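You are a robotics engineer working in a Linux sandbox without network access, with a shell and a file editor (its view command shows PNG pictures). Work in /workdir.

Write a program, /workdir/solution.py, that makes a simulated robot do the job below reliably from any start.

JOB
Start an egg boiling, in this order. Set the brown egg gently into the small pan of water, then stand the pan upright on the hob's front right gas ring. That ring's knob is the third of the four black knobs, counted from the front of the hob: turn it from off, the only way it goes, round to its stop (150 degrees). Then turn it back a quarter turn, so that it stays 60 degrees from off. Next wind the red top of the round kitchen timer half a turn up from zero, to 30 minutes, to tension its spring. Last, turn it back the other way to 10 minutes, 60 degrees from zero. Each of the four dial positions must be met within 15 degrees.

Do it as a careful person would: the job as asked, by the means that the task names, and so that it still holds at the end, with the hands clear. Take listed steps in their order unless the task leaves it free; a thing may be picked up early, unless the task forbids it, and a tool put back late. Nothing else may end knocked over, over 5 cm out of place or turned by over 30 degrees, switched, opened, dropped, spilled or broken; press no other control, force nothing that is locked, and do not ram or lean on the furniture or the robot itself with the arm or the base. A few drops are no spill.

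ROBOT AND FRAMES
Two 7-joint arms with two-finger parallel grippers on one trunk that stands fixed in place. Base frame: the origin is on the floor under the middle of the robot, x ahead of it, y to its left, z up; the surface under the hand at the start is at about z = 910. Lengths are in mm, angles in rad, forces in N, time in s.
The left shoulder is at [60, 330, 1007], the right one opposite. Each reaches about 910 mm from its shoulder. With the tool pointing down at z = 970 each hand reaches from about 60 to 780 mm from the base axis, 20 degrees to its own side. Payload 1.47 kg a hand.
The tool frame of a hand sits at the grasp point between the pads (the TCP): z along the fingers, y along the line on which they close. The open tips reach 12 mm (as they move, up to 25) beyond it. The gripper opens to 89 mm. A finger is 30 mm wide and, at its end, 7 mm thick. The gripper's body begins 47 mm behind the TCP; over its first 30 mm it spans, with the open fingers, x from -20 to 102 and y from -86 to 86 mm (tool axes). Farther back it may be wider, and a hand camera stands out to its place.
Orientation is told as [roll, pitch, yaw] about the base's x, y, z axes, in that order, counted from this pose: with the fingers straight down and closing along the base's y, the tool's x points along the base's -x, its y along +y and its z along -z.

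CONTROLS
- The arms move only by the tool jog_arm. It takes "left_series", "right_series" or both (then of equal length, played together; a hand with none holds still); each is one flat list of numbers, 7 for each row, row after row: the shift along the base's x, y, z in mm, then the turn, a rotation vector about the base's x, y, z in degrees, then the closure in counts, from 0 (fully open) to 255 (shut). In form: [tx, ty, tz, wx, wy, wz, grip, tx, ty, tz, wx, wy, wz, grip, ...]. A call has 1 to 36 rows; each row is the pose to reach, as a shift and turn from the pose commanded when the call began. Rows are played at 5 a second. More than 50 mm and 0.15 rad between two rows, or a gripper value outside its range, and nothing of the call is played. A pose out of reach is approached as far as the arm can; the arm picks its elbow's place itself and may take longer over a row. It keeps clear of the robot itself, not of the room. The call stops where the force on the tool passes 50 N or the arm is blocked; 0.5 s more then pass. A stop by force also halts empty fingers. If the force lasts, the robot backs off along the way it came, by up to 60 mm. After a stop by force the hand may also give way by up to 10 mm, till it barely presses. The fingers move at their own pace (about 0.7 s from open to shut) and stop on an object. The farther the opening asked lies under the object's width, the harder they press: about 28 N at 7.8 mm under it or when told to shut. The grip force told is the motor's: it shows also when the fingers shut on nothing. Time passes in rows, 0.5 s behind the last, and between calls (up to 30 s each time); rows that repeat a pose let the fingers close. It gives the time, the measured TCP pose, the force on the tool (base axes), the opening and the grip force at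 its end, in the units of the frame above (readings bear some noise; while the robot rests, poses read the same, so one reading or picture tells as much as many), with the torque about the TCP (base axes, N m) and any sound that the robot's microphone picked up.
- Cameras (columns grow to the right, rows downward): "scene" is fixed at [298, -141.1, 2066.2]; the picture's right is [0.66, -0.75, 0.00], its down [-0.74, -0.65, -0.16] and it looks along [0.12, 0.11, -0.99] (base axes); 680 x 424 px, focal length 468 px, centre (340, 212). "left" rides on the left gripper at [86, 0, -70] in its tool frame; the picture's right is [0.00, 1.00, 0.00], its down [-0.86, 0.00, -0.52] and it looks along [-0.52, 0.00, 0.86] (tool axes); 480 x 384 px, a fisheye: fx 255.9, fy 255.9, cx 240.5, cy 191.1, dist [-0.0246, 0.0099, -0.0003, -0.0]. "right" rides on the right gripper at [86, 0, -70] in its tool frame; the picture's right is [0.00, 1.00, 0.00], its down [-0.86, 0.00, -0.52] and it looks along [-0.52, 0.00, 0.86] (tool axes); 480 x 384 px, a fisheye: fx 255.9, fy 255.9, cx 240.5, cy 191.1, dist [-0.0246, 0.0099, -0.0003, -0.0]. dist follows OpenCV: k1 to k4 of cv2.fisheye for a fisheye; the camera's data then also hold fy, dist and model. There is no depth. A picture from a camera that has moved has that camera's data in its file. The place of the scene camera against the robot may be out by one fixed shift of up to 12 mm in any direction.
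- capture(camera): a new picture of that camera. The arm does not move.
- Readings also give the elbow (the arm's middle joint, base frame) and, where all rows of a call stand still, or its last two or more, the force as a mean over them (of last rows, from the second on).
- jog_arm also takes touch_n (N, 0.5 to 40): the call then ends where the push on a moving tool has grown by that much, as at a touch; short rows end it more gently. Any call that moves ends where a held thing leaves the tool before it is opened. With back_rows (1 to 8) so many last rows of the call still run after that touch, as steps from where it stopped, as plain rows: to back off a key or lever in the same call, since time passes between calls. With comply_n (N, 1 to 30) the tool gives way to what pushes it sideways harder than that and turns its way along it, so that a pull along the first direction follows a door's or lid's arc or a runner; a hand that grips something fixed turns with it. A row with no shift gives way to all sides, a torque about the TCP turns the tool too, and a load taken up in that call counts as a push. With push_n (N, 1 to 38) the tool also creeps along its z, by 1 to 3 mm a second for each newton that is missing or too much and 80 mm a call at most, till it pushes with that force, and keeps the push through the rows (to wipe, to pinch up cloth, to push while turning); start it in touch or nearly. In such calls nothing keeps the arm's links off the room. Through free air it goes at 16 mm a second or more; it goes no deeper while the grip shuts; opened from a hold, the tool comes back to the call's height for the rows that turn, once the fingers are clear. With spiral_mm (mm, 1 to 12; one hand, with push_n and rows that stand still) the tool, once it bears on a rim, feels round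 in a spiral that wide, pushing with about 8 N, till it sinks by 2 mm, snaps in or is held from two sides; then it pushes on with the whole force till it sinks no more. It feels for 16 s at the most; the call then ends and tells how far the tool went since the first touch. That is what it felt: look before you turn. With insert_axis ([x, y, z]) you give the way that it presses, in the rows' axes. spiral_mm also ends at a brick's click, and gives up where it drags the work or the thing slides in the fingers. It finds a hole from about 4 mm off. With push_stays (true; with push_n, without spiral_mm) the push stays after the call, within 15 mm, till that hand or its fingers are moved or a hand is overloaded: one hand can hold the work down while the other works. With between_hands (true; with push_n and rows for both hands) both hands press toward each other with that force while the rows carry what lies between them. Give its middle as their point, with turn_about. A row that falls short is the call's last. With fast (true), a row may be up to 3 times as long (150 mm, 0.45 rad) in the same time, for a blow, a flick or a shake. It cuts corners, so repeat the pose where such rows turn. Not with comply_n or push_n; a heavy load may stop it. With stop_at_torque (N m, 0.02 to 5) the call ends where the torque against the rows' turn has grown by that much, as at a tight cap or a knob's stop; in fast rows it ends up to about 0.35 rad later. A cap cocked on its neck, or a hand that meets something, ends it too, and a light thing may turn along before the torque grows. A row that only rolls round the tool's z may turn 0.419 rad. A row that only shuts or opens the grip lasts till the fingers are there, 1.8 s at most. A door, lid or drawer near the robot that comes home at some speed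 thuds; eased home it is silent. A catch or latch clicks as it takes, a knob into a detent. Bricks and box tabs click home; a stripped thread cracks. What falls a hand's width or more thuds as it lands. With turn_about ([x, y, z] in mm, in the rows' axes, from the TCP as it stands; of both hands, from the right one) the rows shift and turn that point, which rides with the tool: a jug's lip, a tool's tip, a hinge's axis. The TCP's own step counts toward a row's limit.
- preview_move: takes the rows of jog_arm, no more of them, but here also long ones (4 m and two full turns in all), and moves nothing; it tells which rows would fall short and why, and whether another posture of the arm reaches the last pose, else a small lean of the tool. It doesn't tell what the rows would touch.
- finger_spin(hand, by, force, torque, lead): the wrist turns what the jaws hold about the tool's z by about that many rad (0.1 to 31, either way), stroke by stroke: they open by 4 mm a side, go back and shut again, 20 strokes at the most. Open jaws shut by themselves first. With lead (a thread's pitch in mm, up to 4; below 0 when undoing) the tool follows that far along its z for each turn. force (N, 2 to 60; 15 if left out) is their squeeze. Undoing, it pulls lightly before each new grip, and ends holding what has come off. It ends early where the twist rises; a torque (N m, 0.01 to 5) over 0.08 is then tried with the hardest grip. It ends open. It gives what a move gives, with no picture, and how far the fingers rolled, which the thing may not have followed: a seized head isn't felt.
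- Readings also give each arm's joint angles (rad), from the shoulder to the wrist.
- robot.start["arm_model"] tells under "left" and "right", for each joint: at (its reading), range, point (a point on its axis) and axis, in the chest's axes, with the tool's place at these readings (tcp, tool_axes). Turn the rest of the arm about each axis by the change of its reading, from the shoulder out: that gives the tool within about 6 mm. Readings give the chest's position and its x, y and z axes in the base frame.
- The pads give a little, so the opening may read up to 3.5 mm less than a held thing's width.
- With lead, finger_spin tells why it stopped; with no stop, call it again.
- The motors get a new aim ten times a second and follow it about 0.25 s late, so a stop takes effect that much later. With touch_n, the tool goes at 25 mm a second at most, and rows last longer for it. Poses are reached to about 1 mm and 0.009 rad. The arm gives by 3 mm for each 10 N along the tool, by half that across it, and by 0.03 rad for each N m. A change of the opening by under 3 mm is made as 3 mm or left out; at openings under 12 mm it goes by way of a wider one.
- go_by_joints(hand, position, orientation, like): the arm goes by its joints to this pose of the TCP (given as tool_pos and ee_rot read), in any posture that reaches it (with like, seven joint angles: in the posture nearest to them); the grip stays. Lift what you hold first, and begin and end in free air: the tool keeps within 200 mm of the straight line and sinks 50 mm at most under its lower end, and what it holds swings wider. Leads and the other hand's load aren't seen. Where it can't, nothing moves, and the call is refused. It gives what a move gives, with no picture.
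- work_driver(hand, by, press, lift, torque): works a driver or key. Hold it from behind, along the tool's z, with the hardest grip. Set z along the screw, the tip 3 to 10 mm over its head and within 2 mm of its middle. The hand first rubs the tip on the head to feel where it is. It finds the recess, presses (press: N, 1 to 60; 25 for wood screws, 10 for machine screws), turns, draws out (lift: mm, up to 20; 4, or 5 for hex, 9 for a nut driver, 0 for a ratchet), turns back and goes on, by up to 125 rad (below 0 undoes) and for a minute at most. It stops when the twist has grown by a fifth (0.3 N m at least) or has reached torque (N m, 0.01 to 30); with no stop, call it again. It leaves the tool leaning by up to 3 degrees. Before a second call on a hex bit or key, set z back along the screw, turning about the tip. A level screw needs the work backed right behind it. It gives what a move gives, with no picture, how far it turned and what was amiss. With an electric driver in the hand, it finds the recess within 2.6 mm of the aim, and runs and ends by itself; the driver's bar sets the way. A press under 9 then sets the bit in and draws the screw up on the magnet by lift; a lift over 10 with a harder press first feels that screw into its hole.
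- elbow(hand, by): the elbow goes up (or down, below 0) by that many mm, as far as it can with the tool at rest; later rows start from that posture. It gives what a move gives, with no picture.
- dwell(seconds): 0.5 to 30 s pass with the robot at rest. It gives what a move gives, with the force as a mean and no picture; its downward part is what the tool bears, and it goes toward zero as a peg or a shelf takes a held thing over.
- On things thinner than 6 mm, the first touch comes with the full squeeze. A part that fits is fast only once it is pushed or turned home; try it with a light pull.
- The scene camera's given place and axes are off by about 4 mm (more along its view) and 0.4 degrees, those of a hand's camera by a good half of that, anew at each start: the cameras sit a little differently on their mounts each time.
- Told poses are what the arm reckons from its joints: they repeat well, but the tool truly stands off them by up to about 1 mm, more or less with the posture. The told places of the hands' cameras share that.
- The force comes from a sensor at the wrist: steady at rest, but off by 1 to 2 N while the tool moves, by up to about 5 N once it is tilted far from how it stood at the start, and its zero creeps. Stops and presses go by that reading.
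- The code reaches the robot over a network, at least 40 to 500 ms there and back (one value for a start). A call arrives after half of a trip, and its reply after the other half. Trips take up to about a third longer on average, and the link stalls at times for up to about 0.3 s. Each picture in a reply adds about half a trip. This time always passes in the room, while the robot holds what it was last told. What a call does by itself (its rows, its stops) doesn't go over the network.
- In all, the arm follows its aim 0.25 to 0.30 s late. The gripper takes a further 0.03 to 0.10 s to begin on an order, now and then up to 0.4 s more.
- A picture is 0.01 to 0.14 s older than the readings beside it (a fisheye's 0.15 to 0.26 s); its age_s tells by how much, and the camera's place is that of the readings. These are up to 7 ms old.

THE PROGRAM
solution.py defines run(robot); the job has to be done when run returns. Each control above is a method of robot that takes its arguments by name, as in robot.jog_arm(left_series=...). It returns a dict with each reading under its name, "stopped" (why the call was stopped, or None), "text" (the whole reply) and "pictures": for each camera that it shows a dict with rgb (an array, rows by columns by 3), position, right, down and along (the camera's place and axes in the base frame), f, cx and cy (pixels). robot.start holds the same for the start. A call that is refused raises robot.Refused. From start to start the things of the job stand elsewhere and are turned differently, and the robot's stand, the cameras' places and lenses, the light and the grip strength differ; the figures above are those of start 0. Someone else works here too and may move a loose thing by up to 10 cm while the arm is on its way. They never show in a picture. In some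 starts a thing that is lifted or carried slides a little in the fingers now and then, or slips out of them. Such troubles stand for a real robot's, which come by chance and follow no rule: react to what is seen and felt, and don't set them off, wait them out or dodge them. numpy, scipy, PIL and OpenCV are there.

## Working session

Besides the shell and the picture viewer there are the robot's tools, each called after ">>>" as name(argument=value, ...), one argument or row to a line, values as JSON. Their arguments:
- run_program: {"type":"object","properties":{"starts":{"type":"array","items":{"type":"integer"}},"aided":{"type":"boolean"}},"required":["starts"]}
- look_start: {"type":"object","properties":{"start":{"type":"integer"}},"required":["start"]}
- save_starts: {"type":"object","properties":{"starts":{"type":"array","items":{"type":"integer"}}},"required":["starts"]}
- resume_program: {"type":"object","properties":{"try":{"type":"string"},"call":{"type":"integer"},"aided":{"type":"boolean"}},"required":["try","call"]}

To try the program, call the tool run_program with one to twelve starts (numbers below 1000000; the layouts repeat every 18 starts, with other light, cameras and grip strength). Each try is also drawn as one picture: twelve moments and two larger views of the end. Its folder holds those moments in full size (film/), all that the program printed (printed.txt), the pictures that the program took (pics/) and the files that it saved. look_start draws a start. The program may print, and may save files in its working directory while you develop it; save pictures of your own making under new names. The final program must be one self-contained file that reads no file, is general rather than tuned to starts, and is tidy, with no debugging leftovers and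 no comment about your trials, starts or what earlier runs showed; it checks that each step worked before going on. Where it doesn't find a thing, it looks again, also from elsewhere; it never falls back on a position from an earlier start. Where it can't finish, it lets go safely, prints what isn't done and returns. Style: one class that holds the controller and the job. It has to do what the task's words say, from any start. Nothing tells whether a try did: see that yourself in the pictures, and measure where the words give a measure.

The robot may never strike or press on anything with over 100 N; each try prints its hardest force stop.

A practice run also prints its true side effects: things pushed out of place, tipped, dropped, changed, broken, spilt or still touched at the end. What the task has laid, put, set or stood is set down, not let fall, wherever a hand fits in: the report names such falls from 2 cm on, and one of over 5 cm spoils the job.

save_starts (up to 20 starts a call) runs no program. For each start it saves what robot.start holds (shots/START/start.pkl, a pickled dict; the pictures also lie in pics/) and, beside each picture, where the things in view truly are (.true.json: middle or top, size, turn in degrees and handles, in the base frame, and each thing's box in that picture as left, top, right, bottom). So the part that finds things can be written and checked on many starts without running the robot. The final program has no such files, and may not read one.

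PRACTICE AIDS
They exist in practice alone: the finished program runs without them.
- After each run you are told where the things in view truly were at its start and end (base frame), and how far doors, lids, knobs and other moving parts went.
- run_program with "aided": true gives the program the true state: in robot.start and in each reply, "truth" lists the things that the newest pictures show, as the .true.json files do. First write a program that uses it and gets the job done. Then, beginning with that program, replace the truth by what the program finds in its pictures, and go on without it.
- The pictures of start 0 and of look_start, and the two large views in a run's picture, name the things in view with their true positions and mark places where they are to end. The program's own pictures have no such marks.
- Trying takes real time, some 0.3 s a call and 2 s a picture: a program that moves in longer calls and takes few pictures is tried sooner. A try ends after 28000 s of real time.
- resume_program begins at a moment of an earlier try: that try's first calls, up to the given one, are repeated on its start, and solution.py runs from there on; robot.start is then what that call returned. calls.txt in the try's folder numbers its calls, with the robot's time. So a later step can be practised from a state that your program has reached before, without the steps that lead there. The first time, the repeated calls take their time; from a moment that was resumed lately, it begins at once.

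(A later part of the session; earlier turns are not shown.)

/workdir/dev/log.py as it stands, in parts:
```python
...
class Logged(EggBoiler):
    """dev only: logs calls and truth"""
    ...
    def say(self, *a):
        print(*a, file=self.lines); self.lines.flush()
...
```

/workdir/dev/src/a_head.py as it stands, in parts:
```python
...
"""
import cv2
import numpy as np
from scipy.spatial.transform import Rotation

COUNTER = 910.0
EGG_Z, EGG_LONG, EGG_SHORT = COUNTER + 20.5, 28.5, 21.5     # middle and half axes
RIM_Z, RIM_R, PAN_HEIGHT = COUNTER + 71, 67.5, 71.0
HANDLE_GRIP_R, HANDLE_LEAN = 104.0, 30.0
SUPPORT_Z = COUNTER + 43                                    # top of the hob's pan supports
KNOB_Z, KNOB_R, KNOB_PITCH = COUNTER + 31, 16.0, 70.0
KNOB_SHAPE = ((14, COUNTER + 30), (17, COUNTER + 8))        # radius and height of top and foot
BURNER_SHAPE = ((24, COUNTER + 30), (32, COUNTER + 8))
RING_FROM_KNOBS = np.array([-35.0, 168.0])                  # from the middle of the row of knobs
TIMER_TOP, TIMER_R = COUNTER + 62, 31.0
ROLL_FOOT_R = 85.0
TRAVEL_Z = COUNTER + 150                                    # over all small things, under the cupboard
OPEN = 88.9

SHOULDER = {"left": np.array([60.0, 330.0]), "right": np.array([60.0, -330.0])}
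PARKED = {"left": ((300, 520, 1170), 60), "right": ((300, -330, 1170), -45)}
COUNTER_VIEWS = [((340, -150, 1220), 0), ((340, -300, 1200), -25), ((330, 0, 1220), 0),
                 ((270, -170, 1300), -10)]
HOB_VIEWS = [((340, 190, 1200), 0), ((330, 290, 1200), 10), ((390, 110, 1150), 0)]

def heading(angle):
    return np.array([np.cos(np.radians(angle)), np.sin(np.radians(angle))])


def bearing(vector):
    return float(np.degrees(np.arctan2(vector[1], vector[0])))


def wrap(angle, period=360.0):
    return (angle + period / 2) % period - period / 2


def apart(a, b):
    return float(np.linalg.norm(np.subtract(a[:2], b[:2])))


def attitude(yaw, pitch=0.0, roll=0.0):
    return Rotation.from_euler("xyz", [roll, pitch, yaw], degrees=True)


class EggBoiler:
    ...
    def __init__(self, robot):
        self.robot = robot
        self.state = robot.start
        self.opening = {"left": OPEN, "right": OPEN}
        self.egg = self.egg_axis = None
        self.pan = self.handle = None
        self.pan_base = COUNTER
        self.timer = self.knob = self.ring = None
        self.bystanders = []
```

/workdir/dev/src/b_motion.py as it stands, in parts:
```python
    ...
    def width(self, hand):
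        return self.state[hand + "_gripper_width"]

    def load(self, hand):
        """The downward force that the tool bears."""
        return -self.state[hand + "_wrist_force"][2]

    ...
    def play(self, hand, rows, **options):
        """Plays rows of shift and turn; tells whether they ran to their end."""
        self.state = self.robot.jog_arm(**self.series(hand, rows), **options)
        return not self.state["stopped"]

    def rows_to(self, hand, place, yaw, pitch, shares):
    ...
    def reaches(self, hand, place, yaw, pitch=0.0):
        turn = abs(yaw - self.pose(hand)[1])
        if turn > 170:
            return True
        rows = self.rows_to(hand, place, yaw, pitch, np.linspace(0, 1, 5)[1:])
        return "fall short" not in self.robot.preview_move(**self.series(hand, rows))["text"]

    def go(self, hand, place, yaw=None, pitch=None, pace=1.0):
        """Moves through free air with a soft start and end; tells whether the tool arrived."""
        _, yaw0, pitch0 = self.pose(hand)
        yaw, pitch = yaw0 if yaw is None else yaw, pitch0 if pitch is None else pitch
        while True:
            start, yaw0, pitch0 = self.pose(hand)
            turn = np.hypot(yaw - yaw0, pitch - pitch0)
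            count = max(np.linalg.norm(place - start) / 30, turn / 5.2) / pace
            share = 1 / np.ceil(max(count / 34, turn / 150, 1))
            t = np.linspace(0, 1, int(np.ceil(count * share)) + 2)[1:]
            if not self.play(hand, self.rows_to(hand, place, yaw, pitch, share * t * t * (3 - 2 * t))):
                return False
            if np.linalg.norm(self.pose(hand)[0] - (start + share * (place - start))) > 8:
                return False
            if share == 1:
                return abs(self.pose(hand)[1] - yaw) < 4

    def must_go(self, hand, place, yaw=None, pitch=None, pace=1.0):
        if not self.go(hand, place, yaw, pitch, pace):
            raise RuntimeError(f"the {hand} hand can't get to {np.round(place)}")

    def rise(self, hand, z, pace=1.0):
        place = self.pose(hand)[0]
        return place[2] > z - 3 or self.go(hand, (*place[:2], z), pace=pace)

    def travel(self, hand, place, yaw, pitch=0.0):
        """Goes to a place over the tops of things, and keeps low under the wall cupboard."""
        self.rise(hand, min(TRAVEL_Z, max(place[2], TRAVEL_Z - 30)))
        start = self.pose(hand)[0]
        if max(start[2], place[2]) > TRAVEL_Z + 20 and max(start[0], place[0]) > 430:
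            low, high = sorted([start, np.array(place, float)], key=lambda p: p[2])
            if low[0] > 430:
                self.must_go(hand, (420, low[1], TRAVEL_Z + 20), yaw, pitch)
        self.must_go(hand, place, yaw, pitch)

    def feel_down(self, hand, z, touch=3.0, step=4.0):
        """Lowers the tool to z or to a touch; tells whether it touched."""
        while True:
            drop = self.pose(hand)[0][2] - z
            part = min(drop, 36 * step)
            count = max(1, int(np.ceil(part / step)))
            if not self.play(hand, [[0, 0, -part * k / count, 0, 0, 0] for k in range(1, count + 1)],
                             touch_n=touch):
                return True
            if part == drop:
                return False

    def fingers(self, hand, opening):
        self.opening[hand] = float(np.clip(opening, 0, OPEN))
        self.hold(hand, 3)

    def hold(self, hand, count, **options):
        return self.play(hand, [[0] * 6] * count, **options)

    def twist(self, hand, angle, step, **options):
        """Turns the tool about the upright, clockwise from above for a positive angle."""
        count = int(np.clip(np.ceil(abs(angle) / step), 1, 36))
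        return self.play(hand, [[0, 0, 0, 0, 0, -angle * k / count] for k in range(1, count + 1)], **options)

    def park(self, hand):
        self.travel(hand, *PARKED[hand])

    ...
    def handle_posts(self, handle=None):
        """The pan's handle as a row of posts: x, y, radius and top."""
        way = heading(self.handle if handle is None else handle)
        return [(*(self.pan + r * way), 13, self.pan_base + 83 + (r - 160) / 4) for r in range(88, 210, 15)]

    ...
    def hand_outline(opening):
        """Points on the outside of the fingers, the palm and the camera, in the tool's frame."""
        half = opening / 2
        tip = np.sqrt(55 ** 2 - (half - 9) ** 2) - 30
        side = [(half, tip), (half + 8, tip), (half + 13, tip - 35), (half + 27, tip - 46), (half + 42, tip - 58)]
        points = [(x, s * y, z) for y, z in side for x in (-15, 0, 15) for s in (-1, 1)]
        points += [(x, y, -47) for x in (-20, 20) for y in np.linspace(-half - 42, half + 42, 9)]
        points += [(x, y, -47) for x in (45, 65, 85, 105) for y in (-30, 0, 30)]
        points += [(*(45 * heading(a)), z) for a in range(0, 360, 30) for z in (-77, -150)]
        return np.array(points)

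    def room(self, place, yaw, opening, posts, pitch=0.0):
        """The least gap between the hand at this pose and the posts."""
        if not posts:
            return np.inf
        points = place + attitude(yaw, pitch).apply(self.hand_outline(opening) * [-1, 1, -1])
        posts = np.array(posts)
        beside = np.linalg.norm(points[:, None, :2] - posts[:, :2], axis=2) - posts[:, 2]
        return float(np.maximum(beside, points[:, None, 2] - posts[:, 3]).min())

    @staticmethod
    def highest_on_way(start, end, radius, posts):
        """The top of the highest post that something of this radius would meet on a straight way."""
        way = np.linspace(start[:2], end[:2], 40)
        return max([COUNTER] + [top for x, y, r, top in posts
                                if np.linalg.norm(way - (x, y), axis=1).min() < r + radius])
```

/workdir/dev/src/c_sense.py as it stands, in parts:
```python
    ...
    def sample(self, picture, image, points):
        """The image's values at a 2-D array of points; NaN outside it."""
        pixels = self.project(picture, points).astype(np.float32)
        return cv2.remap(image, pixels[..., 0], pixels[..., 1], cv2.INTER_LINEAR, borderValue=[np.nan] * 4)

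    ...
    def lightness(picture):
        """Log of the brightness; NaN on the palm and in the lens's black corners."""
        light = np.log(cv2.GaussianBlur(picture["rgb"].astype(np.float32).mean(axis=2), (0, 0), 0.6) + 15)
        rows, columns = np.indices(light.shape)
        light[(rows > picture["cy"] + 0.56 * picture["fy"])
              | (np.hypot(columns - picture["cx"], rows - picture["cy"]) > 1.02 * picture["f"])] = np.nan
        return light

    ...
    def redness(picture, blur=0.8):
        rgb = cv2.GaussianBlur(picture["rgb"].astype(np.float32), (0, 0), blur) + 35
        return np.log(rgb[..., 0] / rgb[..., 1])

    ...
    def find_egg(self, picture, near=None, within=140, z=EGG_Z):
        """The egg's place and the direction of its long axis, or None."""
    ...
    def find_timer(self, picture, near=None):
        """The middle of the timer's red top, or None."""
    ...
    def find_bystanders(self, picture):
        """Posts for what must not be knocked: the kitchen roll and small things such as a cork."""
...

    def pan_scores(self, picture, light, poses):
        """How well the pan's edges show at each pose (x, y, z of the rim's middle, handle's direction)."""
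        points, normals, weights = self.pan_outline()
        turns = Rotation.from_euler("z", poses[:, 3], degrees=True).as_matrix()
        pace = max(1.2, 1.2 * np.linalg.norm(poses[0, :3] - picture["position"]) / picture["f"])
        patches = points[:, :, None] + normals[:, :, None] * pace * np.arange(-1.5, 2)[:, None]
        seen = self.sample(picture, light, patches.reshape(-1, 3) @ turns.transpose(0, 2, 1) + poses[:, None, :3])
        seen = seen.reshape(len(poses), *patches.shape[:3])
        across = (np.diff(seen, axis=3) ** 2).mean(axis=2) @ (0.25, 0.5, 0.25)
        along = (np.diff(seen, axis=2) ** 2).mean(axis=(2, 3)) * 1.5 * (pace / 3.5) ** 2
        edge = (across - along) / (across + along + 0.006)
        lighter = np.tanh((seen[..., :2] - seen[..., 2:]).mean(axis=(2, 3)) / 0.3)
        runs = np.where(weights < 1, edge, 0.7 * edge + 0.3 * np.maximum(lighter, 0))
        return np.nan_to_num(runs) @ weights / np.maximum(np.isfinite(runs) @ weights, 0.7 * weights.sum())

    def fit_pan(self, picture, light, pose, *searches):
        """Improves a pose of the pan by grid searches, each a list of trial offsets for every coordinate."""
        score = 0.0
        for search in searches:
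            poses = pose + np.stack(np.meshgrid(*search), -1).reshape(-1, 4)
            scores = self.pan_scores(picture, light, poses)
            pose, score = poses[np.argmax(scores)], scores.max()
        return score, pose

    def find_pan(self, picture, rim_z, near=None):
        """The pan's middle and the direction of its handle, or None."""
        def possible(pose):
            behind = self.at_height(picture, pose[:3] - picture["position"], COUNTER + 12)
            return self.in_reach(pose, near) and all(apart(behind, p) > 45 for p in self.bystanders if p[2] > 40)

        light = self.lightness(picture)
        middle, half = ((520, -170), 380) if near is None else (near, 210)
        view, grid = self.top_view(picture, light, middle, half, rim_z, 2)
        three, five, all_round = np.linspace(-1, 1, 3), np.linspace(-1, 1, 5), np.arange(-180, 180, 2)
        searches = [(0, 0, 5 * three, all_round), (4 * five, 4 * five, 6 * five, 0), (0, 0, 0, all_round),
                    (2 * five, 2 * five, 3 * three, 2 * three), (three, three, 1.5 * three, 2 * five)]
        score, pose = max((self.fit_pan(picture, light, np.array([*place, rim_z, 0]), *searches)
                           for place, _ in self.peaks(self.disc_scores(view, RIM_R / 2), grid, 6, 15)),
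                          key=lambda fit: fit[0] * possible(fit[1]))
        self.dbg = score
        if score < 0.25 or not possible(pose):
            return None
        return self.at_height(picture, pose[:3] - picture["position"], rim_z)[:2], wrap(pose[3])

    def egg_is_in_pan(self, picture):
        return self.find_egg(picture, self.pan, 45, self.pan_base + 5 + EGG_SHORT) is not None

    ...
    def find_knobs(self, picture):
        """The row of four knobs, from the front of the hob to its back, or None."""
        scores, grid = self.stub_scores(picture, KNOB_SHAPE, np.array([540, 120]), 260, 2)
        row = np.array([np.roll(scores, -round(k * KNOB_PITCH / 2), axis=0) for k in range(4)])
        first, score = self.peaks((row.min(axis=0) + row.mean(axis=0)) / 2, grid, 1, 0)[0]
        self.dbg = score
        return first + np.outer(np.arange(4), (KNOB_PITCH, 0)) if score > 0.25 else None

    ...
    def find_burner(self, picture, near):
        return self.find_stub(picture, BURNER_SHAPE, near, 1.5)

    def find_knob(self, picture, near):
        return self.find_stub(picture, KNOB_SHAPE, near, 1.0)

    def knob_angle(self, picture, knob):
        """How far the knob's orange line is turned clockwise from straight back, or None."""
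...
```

```bash
cd /workdir/dev/src && python3 - <<'E'
def rep(a,b):
    global s
    assert s.count(a)==1,(s.count(a),a); s=s.replace(a,b)
p='a_head.py'; s=open(p).read()
rep("(17, COUNTER + 8))        #","(16.5, COUNTER + 8))      #"); rep("(32, COUNTER + 8))","(34.5, COUNTER + 8))")
rep("TRAVEL_Z = COUNTER + 150                                    # over all small things, under the cupboard",
    "CUPBOARD_Z, CUPBOARD_FROM_RING = COUNTER + 505, 55.0        # its lower front edge\nTRAVEL_Z = COUNTER + 160                                    # over all small things, under the cupboard")
rep('''PARKED =''','''YAWS = {"left": range(25, 281, 5), "right": range(-280, -24, 5)}   # what the wrists manage everywhere
PARKED =''')
i=s.index("COUNTER_VIEWS"); j=s.index("HOB_VIEWS")
s=s[:i]+'''COUNTER_VIEWS = [((340, -150, 1220), 0, 0), ((440, -240, 1150), -165, 30), ((330, -300, 1200), -25, 0),
                 ((440, -60, 1150), -145, 30), ((290, -30, 1230), -5, 0)]
'''+s[j:]
rep("        self.bystanders = []\n","        self.bystanders = []\n        self.held = None\n        self.sight_error = None\n        self.index = None\n")
open(p,'w').write(s)

p='b_motion.py'; s=open(p).read()
rep('''        turn = abs(yaw - self.pose(hand)[1])
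        if turn > 170:
            return True
''','')
rep('''            count = max(np.linalg.norm(place - start) / 30, turn / 5.2) / pace
''','''            count = max(np.linalg.norm(place - start) / 30, turn / (5.2 if self.held else 10)) / pace
''')
rep('''            if not self.play(hand, self.rows_to(hand, place, yaw, pitch, share * t * t * (3 - 2 * t))):
                return False
''','''            rows = self.rows_to(hand, place, yaw, pitch, share * t * t * (3 - 2 * t))
            if not self.play(hand, rows, fast=bool(1.5 * turn * share / len(t) > 8.2)):
                return False
''')
rep("max(count / 34, turn / 150, 1)","max(count / 34, turn / 175, 1)")
i=s.index("    def travel"); j=s.index("    def feel_down")
s=s[:i]+'''    def travel(self, hand, place, yaw, pitch=0.0):
        """Takes an empty hand to a pose: straight, over the top of things, or round by the front."""
        def room_at(pose):
            return self.room(pose[:3], pose[3], max(self.opening[hand], self.width(hand)), posts, pose[4])

        def room_along(route):
            return min(room_at(pose) for a, b in zip(route, route[1:]) for pose in np.linspace(a, b, 14))

        posts = self.posts()
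        ends = np.array([np.hstack(self.pose(hand)), [*place, yaw, pitch]])
        over = ends.copy()
        over[:, 2] = TRAVEL_Z + 10
        front = over.copy()
        front[:, 0] = np.clip(front[:, 0] - 130, 330, 480)
        routes = [ends, [ends[0], *over, ends[1]], [ends[0], over[0], *front, over[1], ends[1]]]
        enough = min(25, room_at(ends[0]) - 2, room_at(ends[1]) - 2)
        route = max(routes, key=lambda r: min(room_along(r), enough))
        for last, pose in zip(route, route[1:]):
            if np.abs(pose - last).max() > 1.5:
                self.must_go(hand, pose[:3], *pose[3:])

'''+s[j:]
rep('''    def fingers(self''','''    def set_down(self, hand, z, touch):
        """Lowers what the hand holds, to z at most, till two touches in a row tell that it rests."""
        for _ in range(8):
            before = self.pose(hand)[0][2]
            if not self.feel_down(hand, z, touch, step=2.5) or before - self.pose(hand)[0][2] < 2.5:
                break

    def fingers(self''')
rep('''        points += [(*(45 * heading(a)), z) for a in range(0, 360, 30) for z in (-77, -150)]
''','''        points += [(*(r * heading(a)), z) for a in range(0, 360, 30) for r, z in ((45, -77), (50, -180), (60, -300))]
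''')
rep('''        """The least gap between the hand at this pose and the posts."""
        if not posts:
            return np.inf
''','''        """The least gap between the hand at this pose and the posts or the wall cupboard."""
''')
rep('''        posts = np.array(posts)
        beside = np.linalg.norm(points[:, None, :2] - posts[:, :2], axis=2) - posts[:, 2]
        return float(np.maximum(beside, points[:, None, 2] - posts[:, 3]).min())
''','''        posts = np.reshape(posts, (-1, 4))
        beside = np.linalg.norm(points[:, None, :2] - posts[:, :2], axis=2) - posts[:, 2]
        cupboard = np.inf if self.ring is None else self.ring[0] + CUPBOARD_FROM_RING
        return float(min(np.maximum(beside, points[:, None, 2] - posts[:, 3]).min(initial=np.inf),
                         np.maximum(cupboard - points[:, 0], CUPBOARD_Z - points[:, 2]).min()))
''')
open(p,'w').write(s)

p='c_sense.py'; s=open(p).read()
rep("def pan_scores(self, picture, light, poses):","def pan_scores(self, picture, light, poses, pace):")
rep("pace = max(1.2, 1.2 *","pace = max(pace, 1.2 *")
i=s.index("    def fit_pan"); j=s.index("    def find_pan")
s=s[:i]+'''    def fit_pan(self, picture, light, pose, *searches):
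        """Improves a pose of the pan by these grid searches and two finer ones; gives its score too."""
        three, five = np.linspace(-1, 1, 3), np.linspace(-1, 1, 5)
        score = 0.0
        for pace, *search in (*searches, (1.8, 2 * five, 2 * five, 3 * three, 2 * three),
                              (1.2, three, three, 1.5 * three, 2 * five)):
            poses = pose + np.stack(np.meshgrid(*search), -1).reshape(-1, 4)
            scores = self.pan_scores(picture, light, poses, pace)
            pose, score = poses[np.argmax(scores)], scores.max()
        return score, pose

    def find_held_pan(self, picture, expected):
        """The pose of the pan in the hand, which may have slid or sagged from the one expected; or None."""
        shifts = np.arange(-24, 25, 4)
        score, pose = self.fit_pan(picture, self.lightness(picture), np.array(expected),
                                   (3, shifts, shifts, np.arange(-30, 7, 6), 0),
                                   (2.5, shifts[5:8] / 2, shifts[5:8] / 2, (-3, 0, 3), np.arange(-8, 9, 2)))
        self.dbg = score
        return pose if score > 0.4 else None

'''+s[j:]
i=s.index("        three, five, all_round"); j=s.index("        score, pose = max(")
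s=s[:i]+'''        shifts, all_round = np.linspace(-4, 4, 5), np.arange(-180, 180, 2)
        searches = [(2.5, 0, 0, 0, all_round), (2.5, shifts, shifts, 1.5 * shifts, 0), (2, 0, 0, 0, all_round)]
'''+s[j:]
rep("if score < 0.25 or","if score < 0.4 or")
s+='''    def unrolled(self, picture, image, timer, heights):
        """The image along the side of the timer that faces the camera, averaged over these heights."""
        angles = bearing(picture["position"][:2] - timer) + np.arange(-58, 58.1, 0.5)
        ring = timer + TIMER_R * heading(angles).T
        points = np.array([np.column_stack([ring, np.full(len(ring), z)]) for z in heights])
        return angles, np.nan_to_num(self.sample(picture, image, points).mean(axis=0))

    def find_index(self, picture, timer):
        """The direction of the red mark on the timer's black foot, or None."""
        angles, red = self.unrolled(picture, self.redness(picture, 0.5), timer, COUNTER + np.arange(25, 32))
        ridge = np.minimum(red[16:-16] - red[:-32], red[16:-16] - red[32:])
        best = np.argmax(ridge)
        self.dbg = ridge[best]
        if ridge[best] < 0.15:
            return None
        return np.average(angles[16:-16], weights=np.maximum(ridge - ridge[best] / 2, 0) * (abs(np.arange(len(ridge)) - best) < 12))

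    def find_numerals(self, picture, timer):
        """The direction of one of the scale's numerals, which stand 60 degrees apart; or None."""
        angles, light = self.unrolled(picture, self.lightness(picture), timer, COUNTER + np.arange(45, 48.6, 0.5))
        ink = ndimage.grey_closing(light, 45) - light
        ink *= np.cos(np.radians(angles - angles.mean())) ** 2 * (abs(angles - angles.mean()) < 48)
        wave = np.sum(ink * np.exp(6j * np.radians(angles)))
        self.dbg = (abs(wave), abs(wave) / (ink.sum() + 1e-9))
        return np.degrees(np.angle(wave)) / 6 if abs(wave) > max(1.0, 0.45 * ink.sum()) else None

'''
open(p,'w').write(s)
p='a_head.py'; s=open(p).read()
rep("from scipy.spatial","from scipy import ndimage\nfrom scipy.spatial"); open(p,'w').write(s)
E
cat > d_job.py <<'E'
    # ------------------------------------------------------------------ looking about

    def look(self, hand):
        return self.robot.capture(camera=hand)["pictures"][hand]

    def survey_hob(self):
        for place, yaw in HOB_VIEWS:
            self.travel("left", place, yaw)
            picture = self.look("left")
            knobs = self.find_knobs(picture)
            ring = None if knobs is None else self.find_burner(picture, knobs.mean(axis=0) + RING_FROM_KNOBS)
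            if ring is not None:
                self.knob, self.ring = knobs[2], ring
                self.park("left")
                return
        raise RuntimeError("the hob's knobs and ring are not to be seen")

    def survey_counter(self, *needed, first=0):
        """Looks over the counter from one place after another; gives the needed things it didn't see."""
        self.opening["right"] = OPEN
        missing = set(needed)
        for view in COUNTER_VIEWS[first:] + COUNTER_VIEWS[:first]:
            self.travel("right", *view)
            picture = self.look("right")
            self.bystanders += [post for post in self.find_bystanders(picture)
                                if all(apart(post, known) > 30 for known in self.bystanders)]
            if (timer := self.find_timer(picture)) is not None:
                self.timer = timer
                missing.discard("timer")
            if "pan" in missing and (pan := self.find_pan(picture, RIM_Z)):
                (self.pan, self.handle), self.pan_base = pan, COUNTER
                missing.discard("pan")
            if "egg" in missing and (egg := self.find_egg(picture)):
                self.egg, self.egg_axis = egg
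                missing.discard("egg")
            if not missing:
                break
        return missing

    def look_into_pan(self):
        """Brings the pan's place up to date from straight above; tells whether the egg lies in it."""
        self.opening["right"] = OPEN
        for attempt in range(5):
            expected, back = self.pan, SHOULDER["right"] - self.pan
            yaw = bearing(back) % 360 - 360
            spot = expected + max(40, np.linalg.norm(back) - 600) * heading(yaw)
            self.travel("right", (*spot, TRAVEL_Z + 20), yaw, HANDLE_LEAN)
            picture = self.look("right")
            if pan := self.find_pan(picture, self.pan_base + PAN_HEIGHT, expected):
                self.pan, self.handle = pan
                if apart(self.pan, expected) < 35:
                    return self.egg_is_in_pan(picture)
            elif self.survey_counter("pan", first=attempt):
                break
        raise RuntimeError("the pan is not to be seen")

    # ------------------------------------------------------------------ the egg

    def egg_span(self, yaw):
        """The egg's width between fingers that close at this yaw."""
        return 2 * np.hypot(*(heading(yaw - self.egg_axis) * (EGG_SHORT, EGG_LONG)))

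    def egg_grasp(self):
        """Yaw, opening and room of the best grasp: across the egg, as far as its neighbours allow."""
        posts, now = self.posts("egg"), self.pose("right")[1]
        options = []
        for yaw in YAWS["right"]:
            for spare in (20, 13):
                opening = self.egg_span(yaw) + spare
                room = self.room((*self.egg, EGG_GRIP_Z), yaw, opening, posts)
                merit = min(room, 14) - abs(wrap(yaw - self.egg_axis, 180)) / 8 + spare / 4 - abs(yaw - now) / 100
                options.append((merit, yaw, opening, room))
        return max(options)[1:]

    def pick_egg(self):
        """Takes the egg; tells whether the fingers hold it."""
        for _ in range(6):
            yaw, opening, _ = self.egg_grasp()
            if self.room((*self.egg, EGG_GRIP_Z), yaw, opening, self.handle_posts()) < 4:
                self.swing_pan()
                continue
            self.opening["right"] = opening
            self.travel("right", (*self.egg, TRAVEL_Z - 25), yaw)
            expected, picture = self.egg, self.look("right")
            if not (egg := self.find_egg(picture, expected)):
                return False
            self.egg, self.egg_axis = egg
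            if (timer := self.find_timer(picture, self.timer)) is not None:
                self.timer = timer
            if apart(self.egg, expected) < 12 and abs(self.egg_grasp()[0] - yaw) <= 15:
                break
        else:
            return False
        yaw, opening, _ = self.egg_grasp()
        self.opening["right"] = opening
        self.must_go("right", (*self.egg, TRAVEL_Z - 35), yaw)
        self.feel_down("right", EGG_GRIP_Z, touch=4, step=5)
        egg = self.find_egg(self.look("right"), self.egg)
        if self.pose("right")[0][2] < EGG_GRIP_Z + 5 and (not egg or apart(egg[0], self.egg) < 14):
            self.fingers("right", self.egg_span(yaw) - 6)
            if self.state["right_gripper_force"] < 12:
                self.fingers("right", self.width("right") - 5)
            self.held = "egg"
            if self.still_held():
                return True
        self.fingers("right", opening)
        self.rise("right", TRAVEL_Z, pace=0.5)
        return False

    def still_held(self):
        """Whether the right hand's fingers still press on the egg or on the pan's handle."""
        narrowest = 2 * EGG_SHORT - 9 if self.held == "egg" else 14
        if not self.width("right") > max(narrowest, self.opening["right"] + 1.2):
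            self.held = None
        return self.held is not None

    def carry(self, place, yaw=None, pace=0.6):
        """Moves what the right hand holds; tells whether it is still there."""
        arrived = self.go("right", place, yaw, pace=pace)
        if self.still_held() and not arrived:
            arrived = self.go("right", place, yaw, pace=pace / 2)
        if self.still_held() and not arrived:
            raise RuntimeError(f"the {self.held} can't be carried to {np.round(place)}")
        return self.held is not None

    def set_egg_in_pan(self):
        """Carries the held egg over the pan, lowers it to the bottom and lets go."""
        start, yaw0, _ = self.pose("right")
        self.egg, z = None, TRAVEL_Z - 22
        if not self.carry((*start[:2], z), pace=0.5):
            return
        asides = [100, -90]
        for _ in range(7):
            expected, posts = self.pan, self.posts("pan")
            yaw = max(YAWS["right"], key=lambda y: min(self.room((*expected, EGG_GRIP_Z), y, 55, posts), 25)
                      - abs(y - yaw0) / 30)
            if not self.carry((*expected, z), yaw):
                return
            pan = self.find_pan(self.look("right"), RIM_Z, expected)
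            while not pan and asides:
                if not self.carry((*(expected + asides.pop(0) * heading(yaw)), z)):
                    return
                pan = self.find_pan(self.look("right"), RIM_Z, expected)
            if not pan:
                break
            self.pan, self.handle = pan
            if apart(self.pan, self.pose("right")[0]) > 12:
                continue
            if not self.carry((*self.pan, z - 10)):
                return
            self.feel_down("right", EGG_GRIP_Z + 22, touch=4, step=5)
            self.set_down("right", EGG_GRIP_Z, touch=2)
            if not self.still_held() or self.pose("right")[0][2] < EGG_GRIP_Z + 32:
                self.let_go("right")
                return
            if not self.carry((*self.pan, z)):
                return
        if self.carry((*start[:2], z), yaw0):
            self.let_go("right")

    def egg_into_pan(self):
        for attempt in range(7):
            missing = self.survey_counter("egg", "pan", "timer", first=attempt // 2)
            if "pan" in missing:
                raise RuntimeError("the pan is not to be seen")
            if self.look_into_pan():
                break
            if "egg" in missing:
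                raise RuntimeError("the egg is not to be seen")
            if self.pick_egg():
                self.set_egg_in_pan()
                if self.look_into_pan():
                    break
        else:
            raise RuntimeError("the egg can't be set into the pan")
        self.egg = None

    # ------------------------------------------------------------------ the pan

    def handle_yaw(self, handle):
        return (handle + 300) % 360 - 300

    def over_handle(self, radius, flip, pitch):
        """Hovers over the handle where a fresh picture shows it; tells whether the pan stood still."""
        spot = self.pan + radius * heading(self.handle)
        yaw = self.handle_yaw(self.handle + flip)
        self.opening["right"] = OPEN if flip else 52
        self.travel("right", (*(spot - 70 * bool(flip) * heading(self.handle)), self.pan_base + 140), yaw, pitch)
        if not (pan := self.find_pan(self.look("right"), self.pan_base + PAN_HEIGHT, self.pan)):
            return False
        self.pan, self.handle = pan
        seen = self.pan + radius * heading(self.handle)
        if apart(seen, spot) > 15:
            return False
        self.opening["right"] = 52
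        self.must_go("right", (*seen, self.pan_base + 130), yaw + wrap(self.handle + flip - yaw), pitch)
        return True

    def handle_is_handy(self, handle):
        """Whether the leaning grasp that carries the pan fits with the handle pointing this way."""
        yaw = self.handle_yaw(handle)
        spot = self.pan + HANDLE_GRIP_R * heading(handle)
        wrist = spot + 125 * heading(handle)
        return -215 < yaw < -55 and apart(wrist, SHOULDER["right"]) < 640 and \
            self.room((*spot, self.pan_base + 52), yaw, 52, self.posts("pan", "handle"), HANDLE_LEAN) > 8

    def swing_pan(self):
        """Turns the pan where it stands so that its handle is easy to take and out of the egg's way."""
        def merit(goal):
            room = min(self.room((*(self.pan + 115 * heading(a)), COUNTER + 66), a + flip, 30, posts)
                       for a in np.linspace(self.handle, self.handle + wrap(goal - self.handle), 12))
            egg_gap = 150 if self.egg is None else min(apart(p, self.egg) for p in self.handle_posts(goal))
            return min(room, 12) + 20 * self.handle_is_handy(goal) + min(egg_gap, 120) / 10 - abs(goal + 90) / 30

        posts = self.posts("pan", "handle")
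        flip = 180 if -30 < self.handle < 85 else 0
        goal = max(range(-200, -59, 10), key=merit)
        if self.over_handle(115, flip, 0.0):
            self.feel_down("right", COUNTER + 66, touch=4, step=5)
            place, yaw, _ = self.pose("right")
            if place[2] < COUNTER + 72:
                self.fingers("right", 0)
                if self.width("right") > 15:
                    turn = wrap(goal - self.handle)
                    self.twist("right", -turn, 3.5, turn_about=[*map(float, self.pan - place[:2]), 0.0])
                    self.handle = wrap(self.handle + self.pose("right")[1] - yaw)
                self.fingers("right", 52)
            self.rise("right", TRAVEL_Z)
        self.look_into_pan()

    def pick_pan(self):
        """Takes the handle with the hand leaning back, so that the handle's end bears against the palm."""
        if not self.over_handle(HANDLE_GRIP_R, 0, HANDLE_LEAN):
            return False
        self.feel_down("right", self.pan_base + 70, touch=4, step=5)
        pan = self.find_pan(self.look("right"), self.pan_base + PAN_HEIGHT, self.pan)
        if pan and apart(pan[0], self.pan) < 12:
            self.set_down("right", self.pan_base + 48, touch=2.5)
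            if self.pose("right")[0][2] < self.pan_base + 61:
                self.fingers("right", 0)
                self.held = "pan"
                if self.still_held():
                    return True
        self.fingers("right", 52)
        self.rise("right", self.pan_base + 140, pace=0.5)
        return False

    def pan_in_hand(self, above_base):
        """Where the held pan's middle is, and by how much it has sagged since it was taken."""
        place, yaw, _ = self.pose("right")
        expected = [*(place[:2] - HANDLE_GRIP_R * heading(yaw)), place[2] - above_base + PAN_HEIGHT, yaw]
        pose = self.find_held_pan(self.look("right"), expected)
        return (np.array(expected[:2]), np.inf) if pose is None else (pose[:2], expected[2] - pose[2])

    def carry_pan(self, patient):
        """Lifts the held pan, carries it over the ring and sets it down there."""
        start, yaw, pitch = self.pose("right")
        above_base, unloaded = start[2] - self.pan_base, self.load("right")
        if not self.carry(start + (0, 0, 16), pace=0.15):
            return
        if patient and (self.load("right") - unloaded < 4 or self.pan_in_hand(above_base)[1] > 14):
            return
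        via = np.array([min(self.pan[0], self.ring[0] + 60), self.pan[1]])
        low_things = [p for p in self.posts("pan", "handle") if p[3] < TRAVEL_Z]
        z = above_base + 28 + max(SUPPORT_Z, self.highest_on_way(self.pan, via, 150, low_things),
                                  self.highest_on_way(via, self.ring, 150, low_things))
        if not self.carry((*start[:2], z), pace=0.4):
            return
        for goal in (-145, -135, -125, -115):
            place = np.array([*(self.ring + HANDLE_GRIP_R * heading(goal)), z])
            if self.reaches("right", place, goal, pitch):
                break
        if apart(via, self.pan) > 10 and not self.carry((*(via + HANDLE_GRIP_R * heading(yaw)), z)):
            return
        if not self.carry(place, goal):
            return
        middle, sag = self.pan_in_hand(above_base)
        place += (*(self.ring - middle), 0)
        place[2] = min(z, SUPPORT_Z + above_base + 14 + 1.6 * max(sag, 0))
        self.carry(place, pace=0.3)

    def pan_onto_ring(self):
        for attempt in range(8):
            if self.pan_base == COUNTER and not self.handle_is_handy(self.handle):
                self.swing_pan()
                continue
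            if self.pick_pan():
                self.carry_pan(patient=attempt < 4)
                place, self.handle, _ = self.pose("right")
                self.pan = place[:2] - HANDLE_GRIP_R * heading(self.handle)
                self.pan_base = self.surface_under(self.pan)
                self.let_go("right")
                if self.pan_base == SUPPORT_Z:
                    picture = self.look("right")
                    if pan := self.find_pan(picture, SUPPORT_Z + PAN_HEIGHT, self.pan):
                        self.pan, self.handle = pan
                        if apart(self.pan, self.ring) < 15 and self.egg_is_in_pan(picture):
                            break
            if not self.look_into_pan():
                self.egg_into_pan()
            elif self.pan_base == SUPPORT_Z and apart(self.pan, self.ring) < 15:
                break
        else:
            raise RuntimeError("the pan can't be stood on the ring")
        self.travel("right", (380, self.ring[1] - 400, TRAVEL_Z + 30), *self.pose("right")[1:])

    def surface_under(self, place):
        return SUPPORT_Z if place[1] > self.ring[1] - 115 else COUNTER

    def let_go(self, hand):
        """Sets down what the hand holds where it is, opens the fingers and lifts them clear."""
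        place, yaw, _ = self.pose(hand)
        if hand == "right" and self.held == "egg":
            if place[2] > EGG_GRIP_Z + 32:
                self.feel_down(hand, EGG_GRIP_Z + 15, touch=4, step=5)
                self.set_down(hand, EGG_GRIP_Z - 2, touch=2)
            self.fingers(hand, self.width(hand) + 12)
        else:
            if hand == "right" and self.held == "pan":
                self.set_down(hand, self.surface_under(place[:2] - HANDLE_GRIP_R * heading(yaw)) + 46, touch=4)
            if self.opening[hand] < 50:
                self.fingers(hand, max(52, self.width(hand) + 18))
        if hand == "right":
            self.held = None
        self.rise(hand, max(TRAVEL_Z, min(self.pose(hand)[0][2] + 85, TRAVEL_Z + 25)), pace=0.5)

    # ------------------------------------------------------------------ the gas knob

    def grip_knob(self):
        """Centres the left hand over the knob, by two opposite looks, and takes hold of it."""
        self.opening["left"] = 52
        for attempt in range(3):
            seen = []
            for yaw in (25, 205):
                self.travel("left", (*self.knob, KNOB_Z + 90 + 20 * attempt), yaw)
                seen.append(self.find_knob(self.look("left"), self.knob))
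            if any(place is None for place in seen) or apart(*seen) > 14:
                continue
            self.knob = np.mean(seen, axis=0)
            self.must_go("left", (*self.knob, KNOB_Z + 40))
            self.feel_down("left", KNOB_Z + 4, touch=4, step=5)
            if self.pose("left")[0][2] < KNOB_Z + 9:
                self.fingers("left", 2 * KNOB_R - 7)
                if abs(self.width("left") - 2 * KNOB_R) < 5:
                    return
            self.let_go("left")
        raise RuntimeError("the gas knob can't be gripped")

    def read_knob(self):
        """The knob's angle from off: between the fingers, or failing that from above."""
        angle = self.knob_angle(self.look("left"), self.knob)
        if angle is None:
            self.let_go("left")
            angle = self.knob_angle(self.look("left"), self.knob)
            self.grip_knob()
        if angle is None:
            raise RuntimeError("the gas knob's line is not to be seen")
        return angle

    def turn_knob(self, angle, step, torque):
        """Turns the gripped knob, with a new grip first if the wrist would run out of travel."""
        yaw = self.pose("left")[1] - angle
        if not 10 < yaw < 280:
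            opening = self.opening["left"]
            self.fingers("left", 52)
            self.twist("left", np.clip(yaw, 60, 230) * -1 + yaw, 12)
            self.fingers("left", opening)
        self.twist("left", angle, step, stop_at_torque=torque)

    def set_gas(self):
        self.grip_knob()
        angle = self.read_knob()
        for attempt in range(4):
            if angle < KNOB_STOP - 20:
                self.turn_knob(KNOB_STOP - 14 - angle, 7, 0.6)
            self.turn_knob(26, 1.5, 0.15 + 0.1 * attempt)
            if (angle := self.read_knob()) > KNOB_STOP - 7:
                break
            self.fingers("left", 0)
        else:
            raise RuntimeError("the gas knob doesn't go round to its stop")
        for _ in range(5):
            self.turn_knob(KNOB_SET - angle, 6, 0.6)
            if abs((angle := self.read_knob()) - KNOB_SET) < 4:
                break
        self.let_go("left")
        last = self.knob_angle(self.look("left"), self.knob)
        self.park("left")
        if abs((angle if last is None else last) - KNOB_SET) > 12:
            raise RuntimeError("the gas knob doesn't stay at its setting")

    # ------------------------------------------------------------------ the timer

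    def free_yaws(self, hand):
        """The widest range of yaws through which the hand can turn while it grips the timer."""
        posts, yaws = self.posts("timer"), np.array(YAWS[hand])
        rooms = np.array([self.room((*self.timer, TIMER_GRIP_Z - 5), yaw, 80, posts) for yaw in yaws])
        labels, _ = ndimage.label(rooms >= min(15, np.percentile(rooms, 75)))
        return yaws[labels == np.argmax(np.bincount(labels)[1:]) + 1][[0, -1]]

    def sight_timer(self, hand, yaw):
        """Hovers over the timer, following it if it has been moved, and gives where it is seen."""
        for attempt in range(5):
            self.opening[hand] = 80
            self.travel(hand, (*self.timer, TIMER_TOP + 42), yaw)
            seen = self.find_timer(self.look(hand), self.timer)
            if seen is not None and apart(seen, self.timer) < 10:
                return seen
            if seen is not None:
                self.timer = seen
            else:
                self.search_timer(hand, attempt)
            yaw = np.clip(yaw, *self.free_yaws(hand))
        raise RuntimeError("the timer is not to be seen")

    def search_timer(self, hand, attempt):
        if hand == "left":
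            self.park("left")
        if self.survey_counter("timer", first=attempt % len(COUNTER_VIEWS)):
            raise RuntimeError("the timer is not to be seen")
        if hand == "left":
            self.park("right")

    def centre_over_timer(self, hand, yaw):
        """Puts the tool on the timer's axis; the camera's own error is learnt from looks at two yaws."""
        def turned(angle):
            return attitude(angle).as_matrix()[:2, :2]

        for _ in range(3):
            if self.sight_error is not None:
                self.timer = self.sight_timer(hand, yaw) - turned(self.pose(hand)[1]) @ self.sight_error
                return
            other = max(np.clip((yaw - 170, yaw + 170), *self.free_yaws(hand)), key=lambda y: abs(y - yaw))
            (first, yaw1), (self.timer, yaw2) = ((self.sight_timer(hand, y), self.pose(hand)[1]) for y in (other, yaw))
            error = np.linalg.lstsq(turned(yaw1) - turned(yaw2), first - self.timer, rcond=None)[0]
            if abs(yaw1 - yaw2) > 45 and np.linalg.norm(error) < 7:
                self.sight_error = error
                self.timer = self.timer - turned(yaw2) @ error
                return

    def turn_timer(self, hand, angle):
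        """One stroke on the timer's top, pressed down so that its foot stays; gives the angle turned."""
        low, high = self.free_yaws(hand)
        angle = np.clip(angle, low - high, high - low)
        yaw = np.clip(self.pose(hand)[1], low + max(angle, 0), high + min(angle, 0))
        self.centre_over_timer(hand, yaw)
        low, high = self.free_yaws(hand)
        yaw = self.pose(hand)[1]
        angle = np.clip(angle, min(yaw - high, 0), max(yaw - low, 0))
        self.must_go(hand, (*self.timer, TIMER_TOP + 32))
        self.feel_down(hand, TIMER_GRIP_Z, touch=4, step=5)
        if self.pose(hand)[0][2] < TIMER_GRIP_Z + 3:
            self.fingers(hand, 0)
            if abs(self.width(hand) - 2 * TIMER_R) < 4:
                push = float(np.clip(0.85 * self.state[hand + "_gripper_force"], 12, 26))
                self.hold(hand, 4, push_n=push)
                for _ in range(2):
                    sideways = np.array(self.state[hand + "_wrist_force"][:2])
                    if np.linalg.norm(sideways) > 2:
                        self.play(hand, [[*(0.3 * sideways), 0, 0, 0, 0]] * 2, push_n=push)
                self.twist(hand, angle, 12, push_n=push)
                self.hold(hand, 3, push_n=2)
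            self.fingers(hand, 80)
        turned = yaw - self.pose(hand)[1]
        self.rise(hand, TIMER_TOP + 42)
        return turned

    def view_scale(self, hand, direction):
        """A picture from low beside the timer, from as near to this direction as there is room for."""
        posts, now, options = self.posts("timer"), self.pose(hand)[1], []
        for aside, skew, pitch in product((0, -15, 15, -30, 30, -42, 42), (0, -15, 15, -32, 32), (-15, 0)):
            yaw = (direction + aside + skew + 180 - YAWS[hand][0]) % 360 + YAWS[hand][0]
            camera = attitude(yaw, pitch).apply(CAMERA_FROM_TOOL)
            place = np.array([*(self.timer + 105 * heading(direction + aside) - camera[:2]), TIMER_TOP + 32])
            wrist = place + attitude(yaw, pitch).apply((0, 0, 247))
            if yaw <= YAWS[hand][-1] and 200 < apart(wrist, SHOULDER[hand]) < 655:
                merit = 4 * min(self.room(place, yaw, OPEN, posts, pitch), 18) - abs(aside) - abs(skew) / 3 - pitch / 2
                options.append((merit - abs(yaw - now) / 50, tuple(place), yaw, pitch))
        if not options or self.room(*max(options)[1:3], OPEN, posts, max(options)[3]) < 8:
            return None
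        self.opening[hand] = OPEN
        self.travel(hand, *max(options)[1:])
        return self.look(hand)

    def read_scale(self, hand, direction):
        """The direction of the red mark on the timer's foot, and the scale's angle there modulo 60 degrees."""
        for offset in (0, -80, 80, -160, 160, -40, 40, -120, 120):
            aim = direction + offset
            for _ in range(3):
                if (picture := self.view_scale(hand, aim)) is None:
                    break
                timer = self.find_timer(picture, self.timer)
                if timer is None or apart(timer, self.timer) > 12:
                    self.timer = self.sight_timer(hand, np.clip(self.pose(hand)[1], *self.free_yaws(hand)))
                    continue
                index, numeral = self.find_index(picture, timer), self.find_numerals(picture, timer)
                if index is None:
                    break
                if numeral is not None or abs(wrap(index - aim)) < 20:
                    return index, None if numeral is None else wrap(index - numeral, 60)
                aim = index
        return None, None

    def set_timer(self):
        self.search_timer("right", 0)
        hand = min(SHOULDER, key=lambda h: max(apart(self.timer, SHOULDER[h]) - 660, h == "left"))
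        if hand == "left":
            self.park("right")
        index, _ = self.read_scale(hand, 155 if hand == "right" else 205)
        angle, since = 0.0, self.state["clock"]
        for goal in (TIMER_WOUND, TIMER_SET + 2):
            for _ in range(8):
                was = self.timer
                angle += self.turn_timer(hand, goal - angle) - TIMER_RUN_DOWN * (self.state["clock"] - since) * (angle > 0)
                since = self.state["clock"]
                if abs(goal - angle) > 25 and abs(angle - TIMER_WOUND / 2) > 90:
                    continue
                mark, fraction = (None, None) if index is None else self.read_scale(hand, index)
                if mark is not None:
                    angle += wrap(mark - index) * (apart(was, self.timer) < 20)
                    index = mark
                if fraction is not None:
                    angle += wrap(fraction - angle, 60)
                if abs(goal - angle) < 7:
                    break
            else:
                raise RuntimeError(f"the timer stays at {angle / 6:.0f} minutes")
        self.park(hand)

    # ------------------------------------------------------------------ the job

    def give_up(self):
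        for hand in ("right", "left"):
            try:
                self.let_go(hand)
                self.park(hand)
            except (RuntimeError, self.robot.Refused) as trouble:
                print(f"The {hand} hand stays where it is: {trouble}.")

    def run(self):
        steps = [("find the hob", self.survey_hob), ("egg into the pan", self.egg_into_pan),
                 ("pan onto the ring", self.pan_onto_ring), ("gas knob", self.set_gas),
                 ("timer", self.set_timer)]
        for number, (_, step) in enumerate(steps):
            try:
                step()
            except (RuntimeError, self.robot.Refused) as trouble:
                print(f"Stopped: {trouble}. Not done:", ", ".join(name for name, _ in steps[number:]))
                self.give_up()
                return
        print("Done: the egg is in the pan on the ring, the gas is on and the timer runs.")

E
python3 - <<'E'
def rep(a,b):
    global s
    assert s.count(a)==1,(s.count(a),a); s=s.replace(a,b)
p='a_head.py'; s=open(p).read()
rep("import cv2\n","from itertools import product\n\nimport cv2\n")
rep("RIM_Z, RIM_R,","EGG_GRIP_Z = COUNTER + 31                                   # keeps the finger tips off the counter\nRIM_Z, RIM_R,")
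rep("TIMER_TOP, TIMER_R = COUNTER + 62, 31.0\n","KNOB_STOP, KNOB_SET = 150.0, 60.0\nTIMER_TOP, TIMER_R, TIMER_GRIP_Z = COUNTER + 62, 31.0, COUNTER + 67\nTIMER_WOUND, TIMER_SET, TIMER_RUN_DOWN = 180.0, 60.0, 0.1   # the last in degrees a second\n")
rep("OPEN = 88.9\n","OPEN = 88.9\nCAMERA_FROM_TOOL = (-86, 0, 70)                             # with the fingers down, at yaw 0\n")
open(p,'w').write(s)
E
cd /workdir; cat > dev/shadow.py <<'E'

def _wrapf(name):
    def f(self, *a, **k):
        self.dbg = None; self.dbg2 = []
        out = getattr(EggBoiler, name)(self, *a, **k)
        def r(v):
            if v is None or isinstance(v, (bool, np.bool_)): return v
            if isinstance(v, (tuple, list)): return [r(x) for x in v]
            return np.round(np.asarray(v, float), 2 if np.ndim(v) == 0 and abs(v) < 3 else 1).tolist()
        self.say('      SEE', name, r(out), 'dbg', r(self.dbg)); return out
    return f
for _n in ('find_egg','find_timer','find_pan','find_held_pan','find_knobs','find_burner','find_knob','knob_angle','find_index','find_numerals','find_bystanders','read_scale','turn_timer','egg_grasp'):
    setattr(Logged, _n, _wrapf(_n))

def run(robot):
    Logged(robot).run()
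E
cat > dev/build.sh <<'E'
cd /workdir; cat dev/src/a_head.py dev/src/b_motion.py dev/src/c_sense.py dev/src/d_job.py dev/log.py dev/shadow.py $1 > solution.py; python3 -c "import solution"
E
sh dev/build.sh; python3 dev/ev1.py '01[23]*' p | cut -d' ' -f1,2,4- | sed 's/egg in.*//' | grep -v carry | paste - - -;  python3 dev/ev1.py '01[23]*' Ss | sed -e 's/ egg.* pan//' -e 's/by.*//' | tr '\n' '|'
```

```text
012s1:3 look_down_on 1078 [-1. -2.] 0 0.79 	012s1:6 set_egg_in_p 1029 [ 0.4 -1.9] 0 0.60 	012s1:7 set_egg_in_p 966 [2.3 0.9] 1 0.57 
012s1:8 look_down_on 1078 [-1. -1.] -1 0.78 	012s1:9 over_handle< 1045 [-0.8 -3.9] 1 0.45 	012s1:10 look_down_on 1078 [-0. -1.] -1 0.76 
012s1:11 over_handle< 1044 [ 1.1 -1.5] 0 0.83 	012s1:12 pick_pan<pan 985 [ 2. -2.] 0 0.84 	013s3:3 look_down_on 1078 [1. 1.] 0 0.76 
013s3:6 set_egg_in_p 1029 [0.2 0.2] -1 0.65 	013s3:7 set_egg_in_p 965 [-0.9  0.3] 3 0.67 	013s3:8 look_down_on 1078 [1. 1.] 0 0.77 
013s3:9 over_handle< 1045 [-1.1  0.6] 1 0.70 	013s3:10 pick_pan<pan 985 [ 6.2 -3.4] -2 0.70 	013s6:3 look_down_on 1078 [0.2 5.9] 2 0.71 
013s6:6 set_egg_in_p 1053 [-0.4  3.4] 0 0.62 	013s6:7 set_egg_in_p 966 [-1.  3.] -2 0.68 	013s6:8 look_down_on 1078 [1.6 5. ] 2 0.70 
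013s6:9 over_handle< 1044 [0.2 0.1] -1 0.84 	013s6:10 pick_pan<pan 985 [-0.7  4.6] 2 0.66 	
shot0:0 0.9 -2 0.68 |shot1:0 3.6 -2 0.76 |shot3:0 2.2 -1 0.70 |shot4:0 4.6 -1 0.77 |shot5:0 2.4 -2 0.73 |shot6:0 2.2 -1 0.74 |shot7:0 5.2 2 0.59 |shot8:0 2.4 -2 0.77 |shot9:0 2.7 -7 0.57 |shot10:0 8.2 -15 0.55 |shot11:0 1.7 1 0.70 |shot12:0 3.0 -2 0.69 |shot13:0 3.0 1 0.67 |shot14:0 0.8 -1 0.68 |shot15:0 3.0 0 0.69 |shot16:0 2.5 3 0.48 |shot17:0 5.2 -2 0.71 |012s1:2 3.1 -3 0.62 |013s3:2 2.9 -1 0.52 |013s6:2 2.9 -1 0.66 |
```

>>> run_program(
  starts=[14],
  aided=true,
)

```text
start 14: the program ran to its end; ended at 230 s after 136 calls; force stops 0; side effects: none; picture: runs/015_start14/film.png
truly, at the start (base frame, mm): egg middle [421.0, -131.0, 929.0], turned 173.0 degrees; milk pan top [581.0, -253.0, 915.0], turned 7.0 degrees; milk pan middle [656.0, -248.0, 959.0], turned 7.0 degrees; front right gas ring top [530.0, 280.0, 953.0], turned -90.0 degrees; front right hob knob middle [600.0, 112.0, 929.0], turned to 0.0 degrees (shut 0.0, open 150.0); dial middle [649.0, -82.0, 958.0], turned to 0.0 degrees (shut 0.0, open 355.0); front left hob knob middle [460.0, 112.0, 929.0], turned to 0.0 degrees (shut 0.0, open 150.0); cork middle [420.0, -320.0, 928.0], turned -90.0 degrees; back left hob knob middle [530.0, 112.0, 929.0], turned to 0.0 degrees (shut 0.0, open 150.0); oven temperature dial middle [340.0, 265.0, 819.0], turned to 0.0 degrees (shut 0.0, open 250.0); kitchen timer middle [649.0, -82.0, 927.0], turned -109.0 degrees; right pan support middle [650.0, 280.0, 935.0], turned -90.0 degrees; back right hob knob middle [670.0, 112.0, 929.0], turned to 0.0 degrees (shut 0.0, open 150.0)
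truly, at the end (base frame, mm): egg middle [539.0, 274.0, 977.0], turned 70.0 degrees; milk pan top [532.0, 276.0, 958.0], turned -146.0 degrees; milk pan middle [469.0, 236.0, 1002.0], turned -146.0 degrees; front right gas ring top [530.0, 280.0, 953.0], turned -90.0 degrees; front right hob knob middle [600.0, 112.0, 929.0], turned to 60.5 degrees (shut 0.0, open 150.0); dial middle [644.0, -85.0, 958.0], turned to 60.6 degrees (shut 0.0, open 355.0); cork middle [420.0, -320.0, 928.0], turned -90.0 degrees; left pan support middle [650.0, 525.0, 935.0], turned -90.0 degrees; air fryer timer dial middle [528.0, 885.0, 1140.0], turned to 0.0 degrees (shut 0.0, open 270.0)
truly, parts that move: front right hob knob turns from 0 (shut) to 150 (open) degrees: 0 at the start, 0 to 149.2 on the way, 60.5 at the end; dial turns from 0 (shut) to 355 (open) degrees: 0 at the start, 0 to 178.5 on the way, 60.6 at the end; front left hob knob turns from 0 (shut) to 150 (open) degrees: 0 at the start, 0 to 0 on the way, 0 at the end; back left hob knob turns from 0 (shut) to 150 (open) degrees: 0 at the start, 0 to 0 on the way, 0 at the end; oven temperature dial turns from 0 (shut) to 250 (open) degrees: 0 at the start, 0 to 0 on the way, 0 at the end; back right hob knob turns from 0 (shut) to 150 (open) degrees: 0 at the start, 0 to 0 on the way, 0 at the end; oven function dial turns from 0 (shut) to 160 (open) degrees: 45 at the start, 45 to 45 on the way, 45 at the end; air fryer timer dial turns from 0 (shut) to 270 (open) degrees: 0 at the start, 0 to 0 on the way, 0 at the end
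Done: the egg is in the pan on the ring, the gas is on and the timer runs.
```

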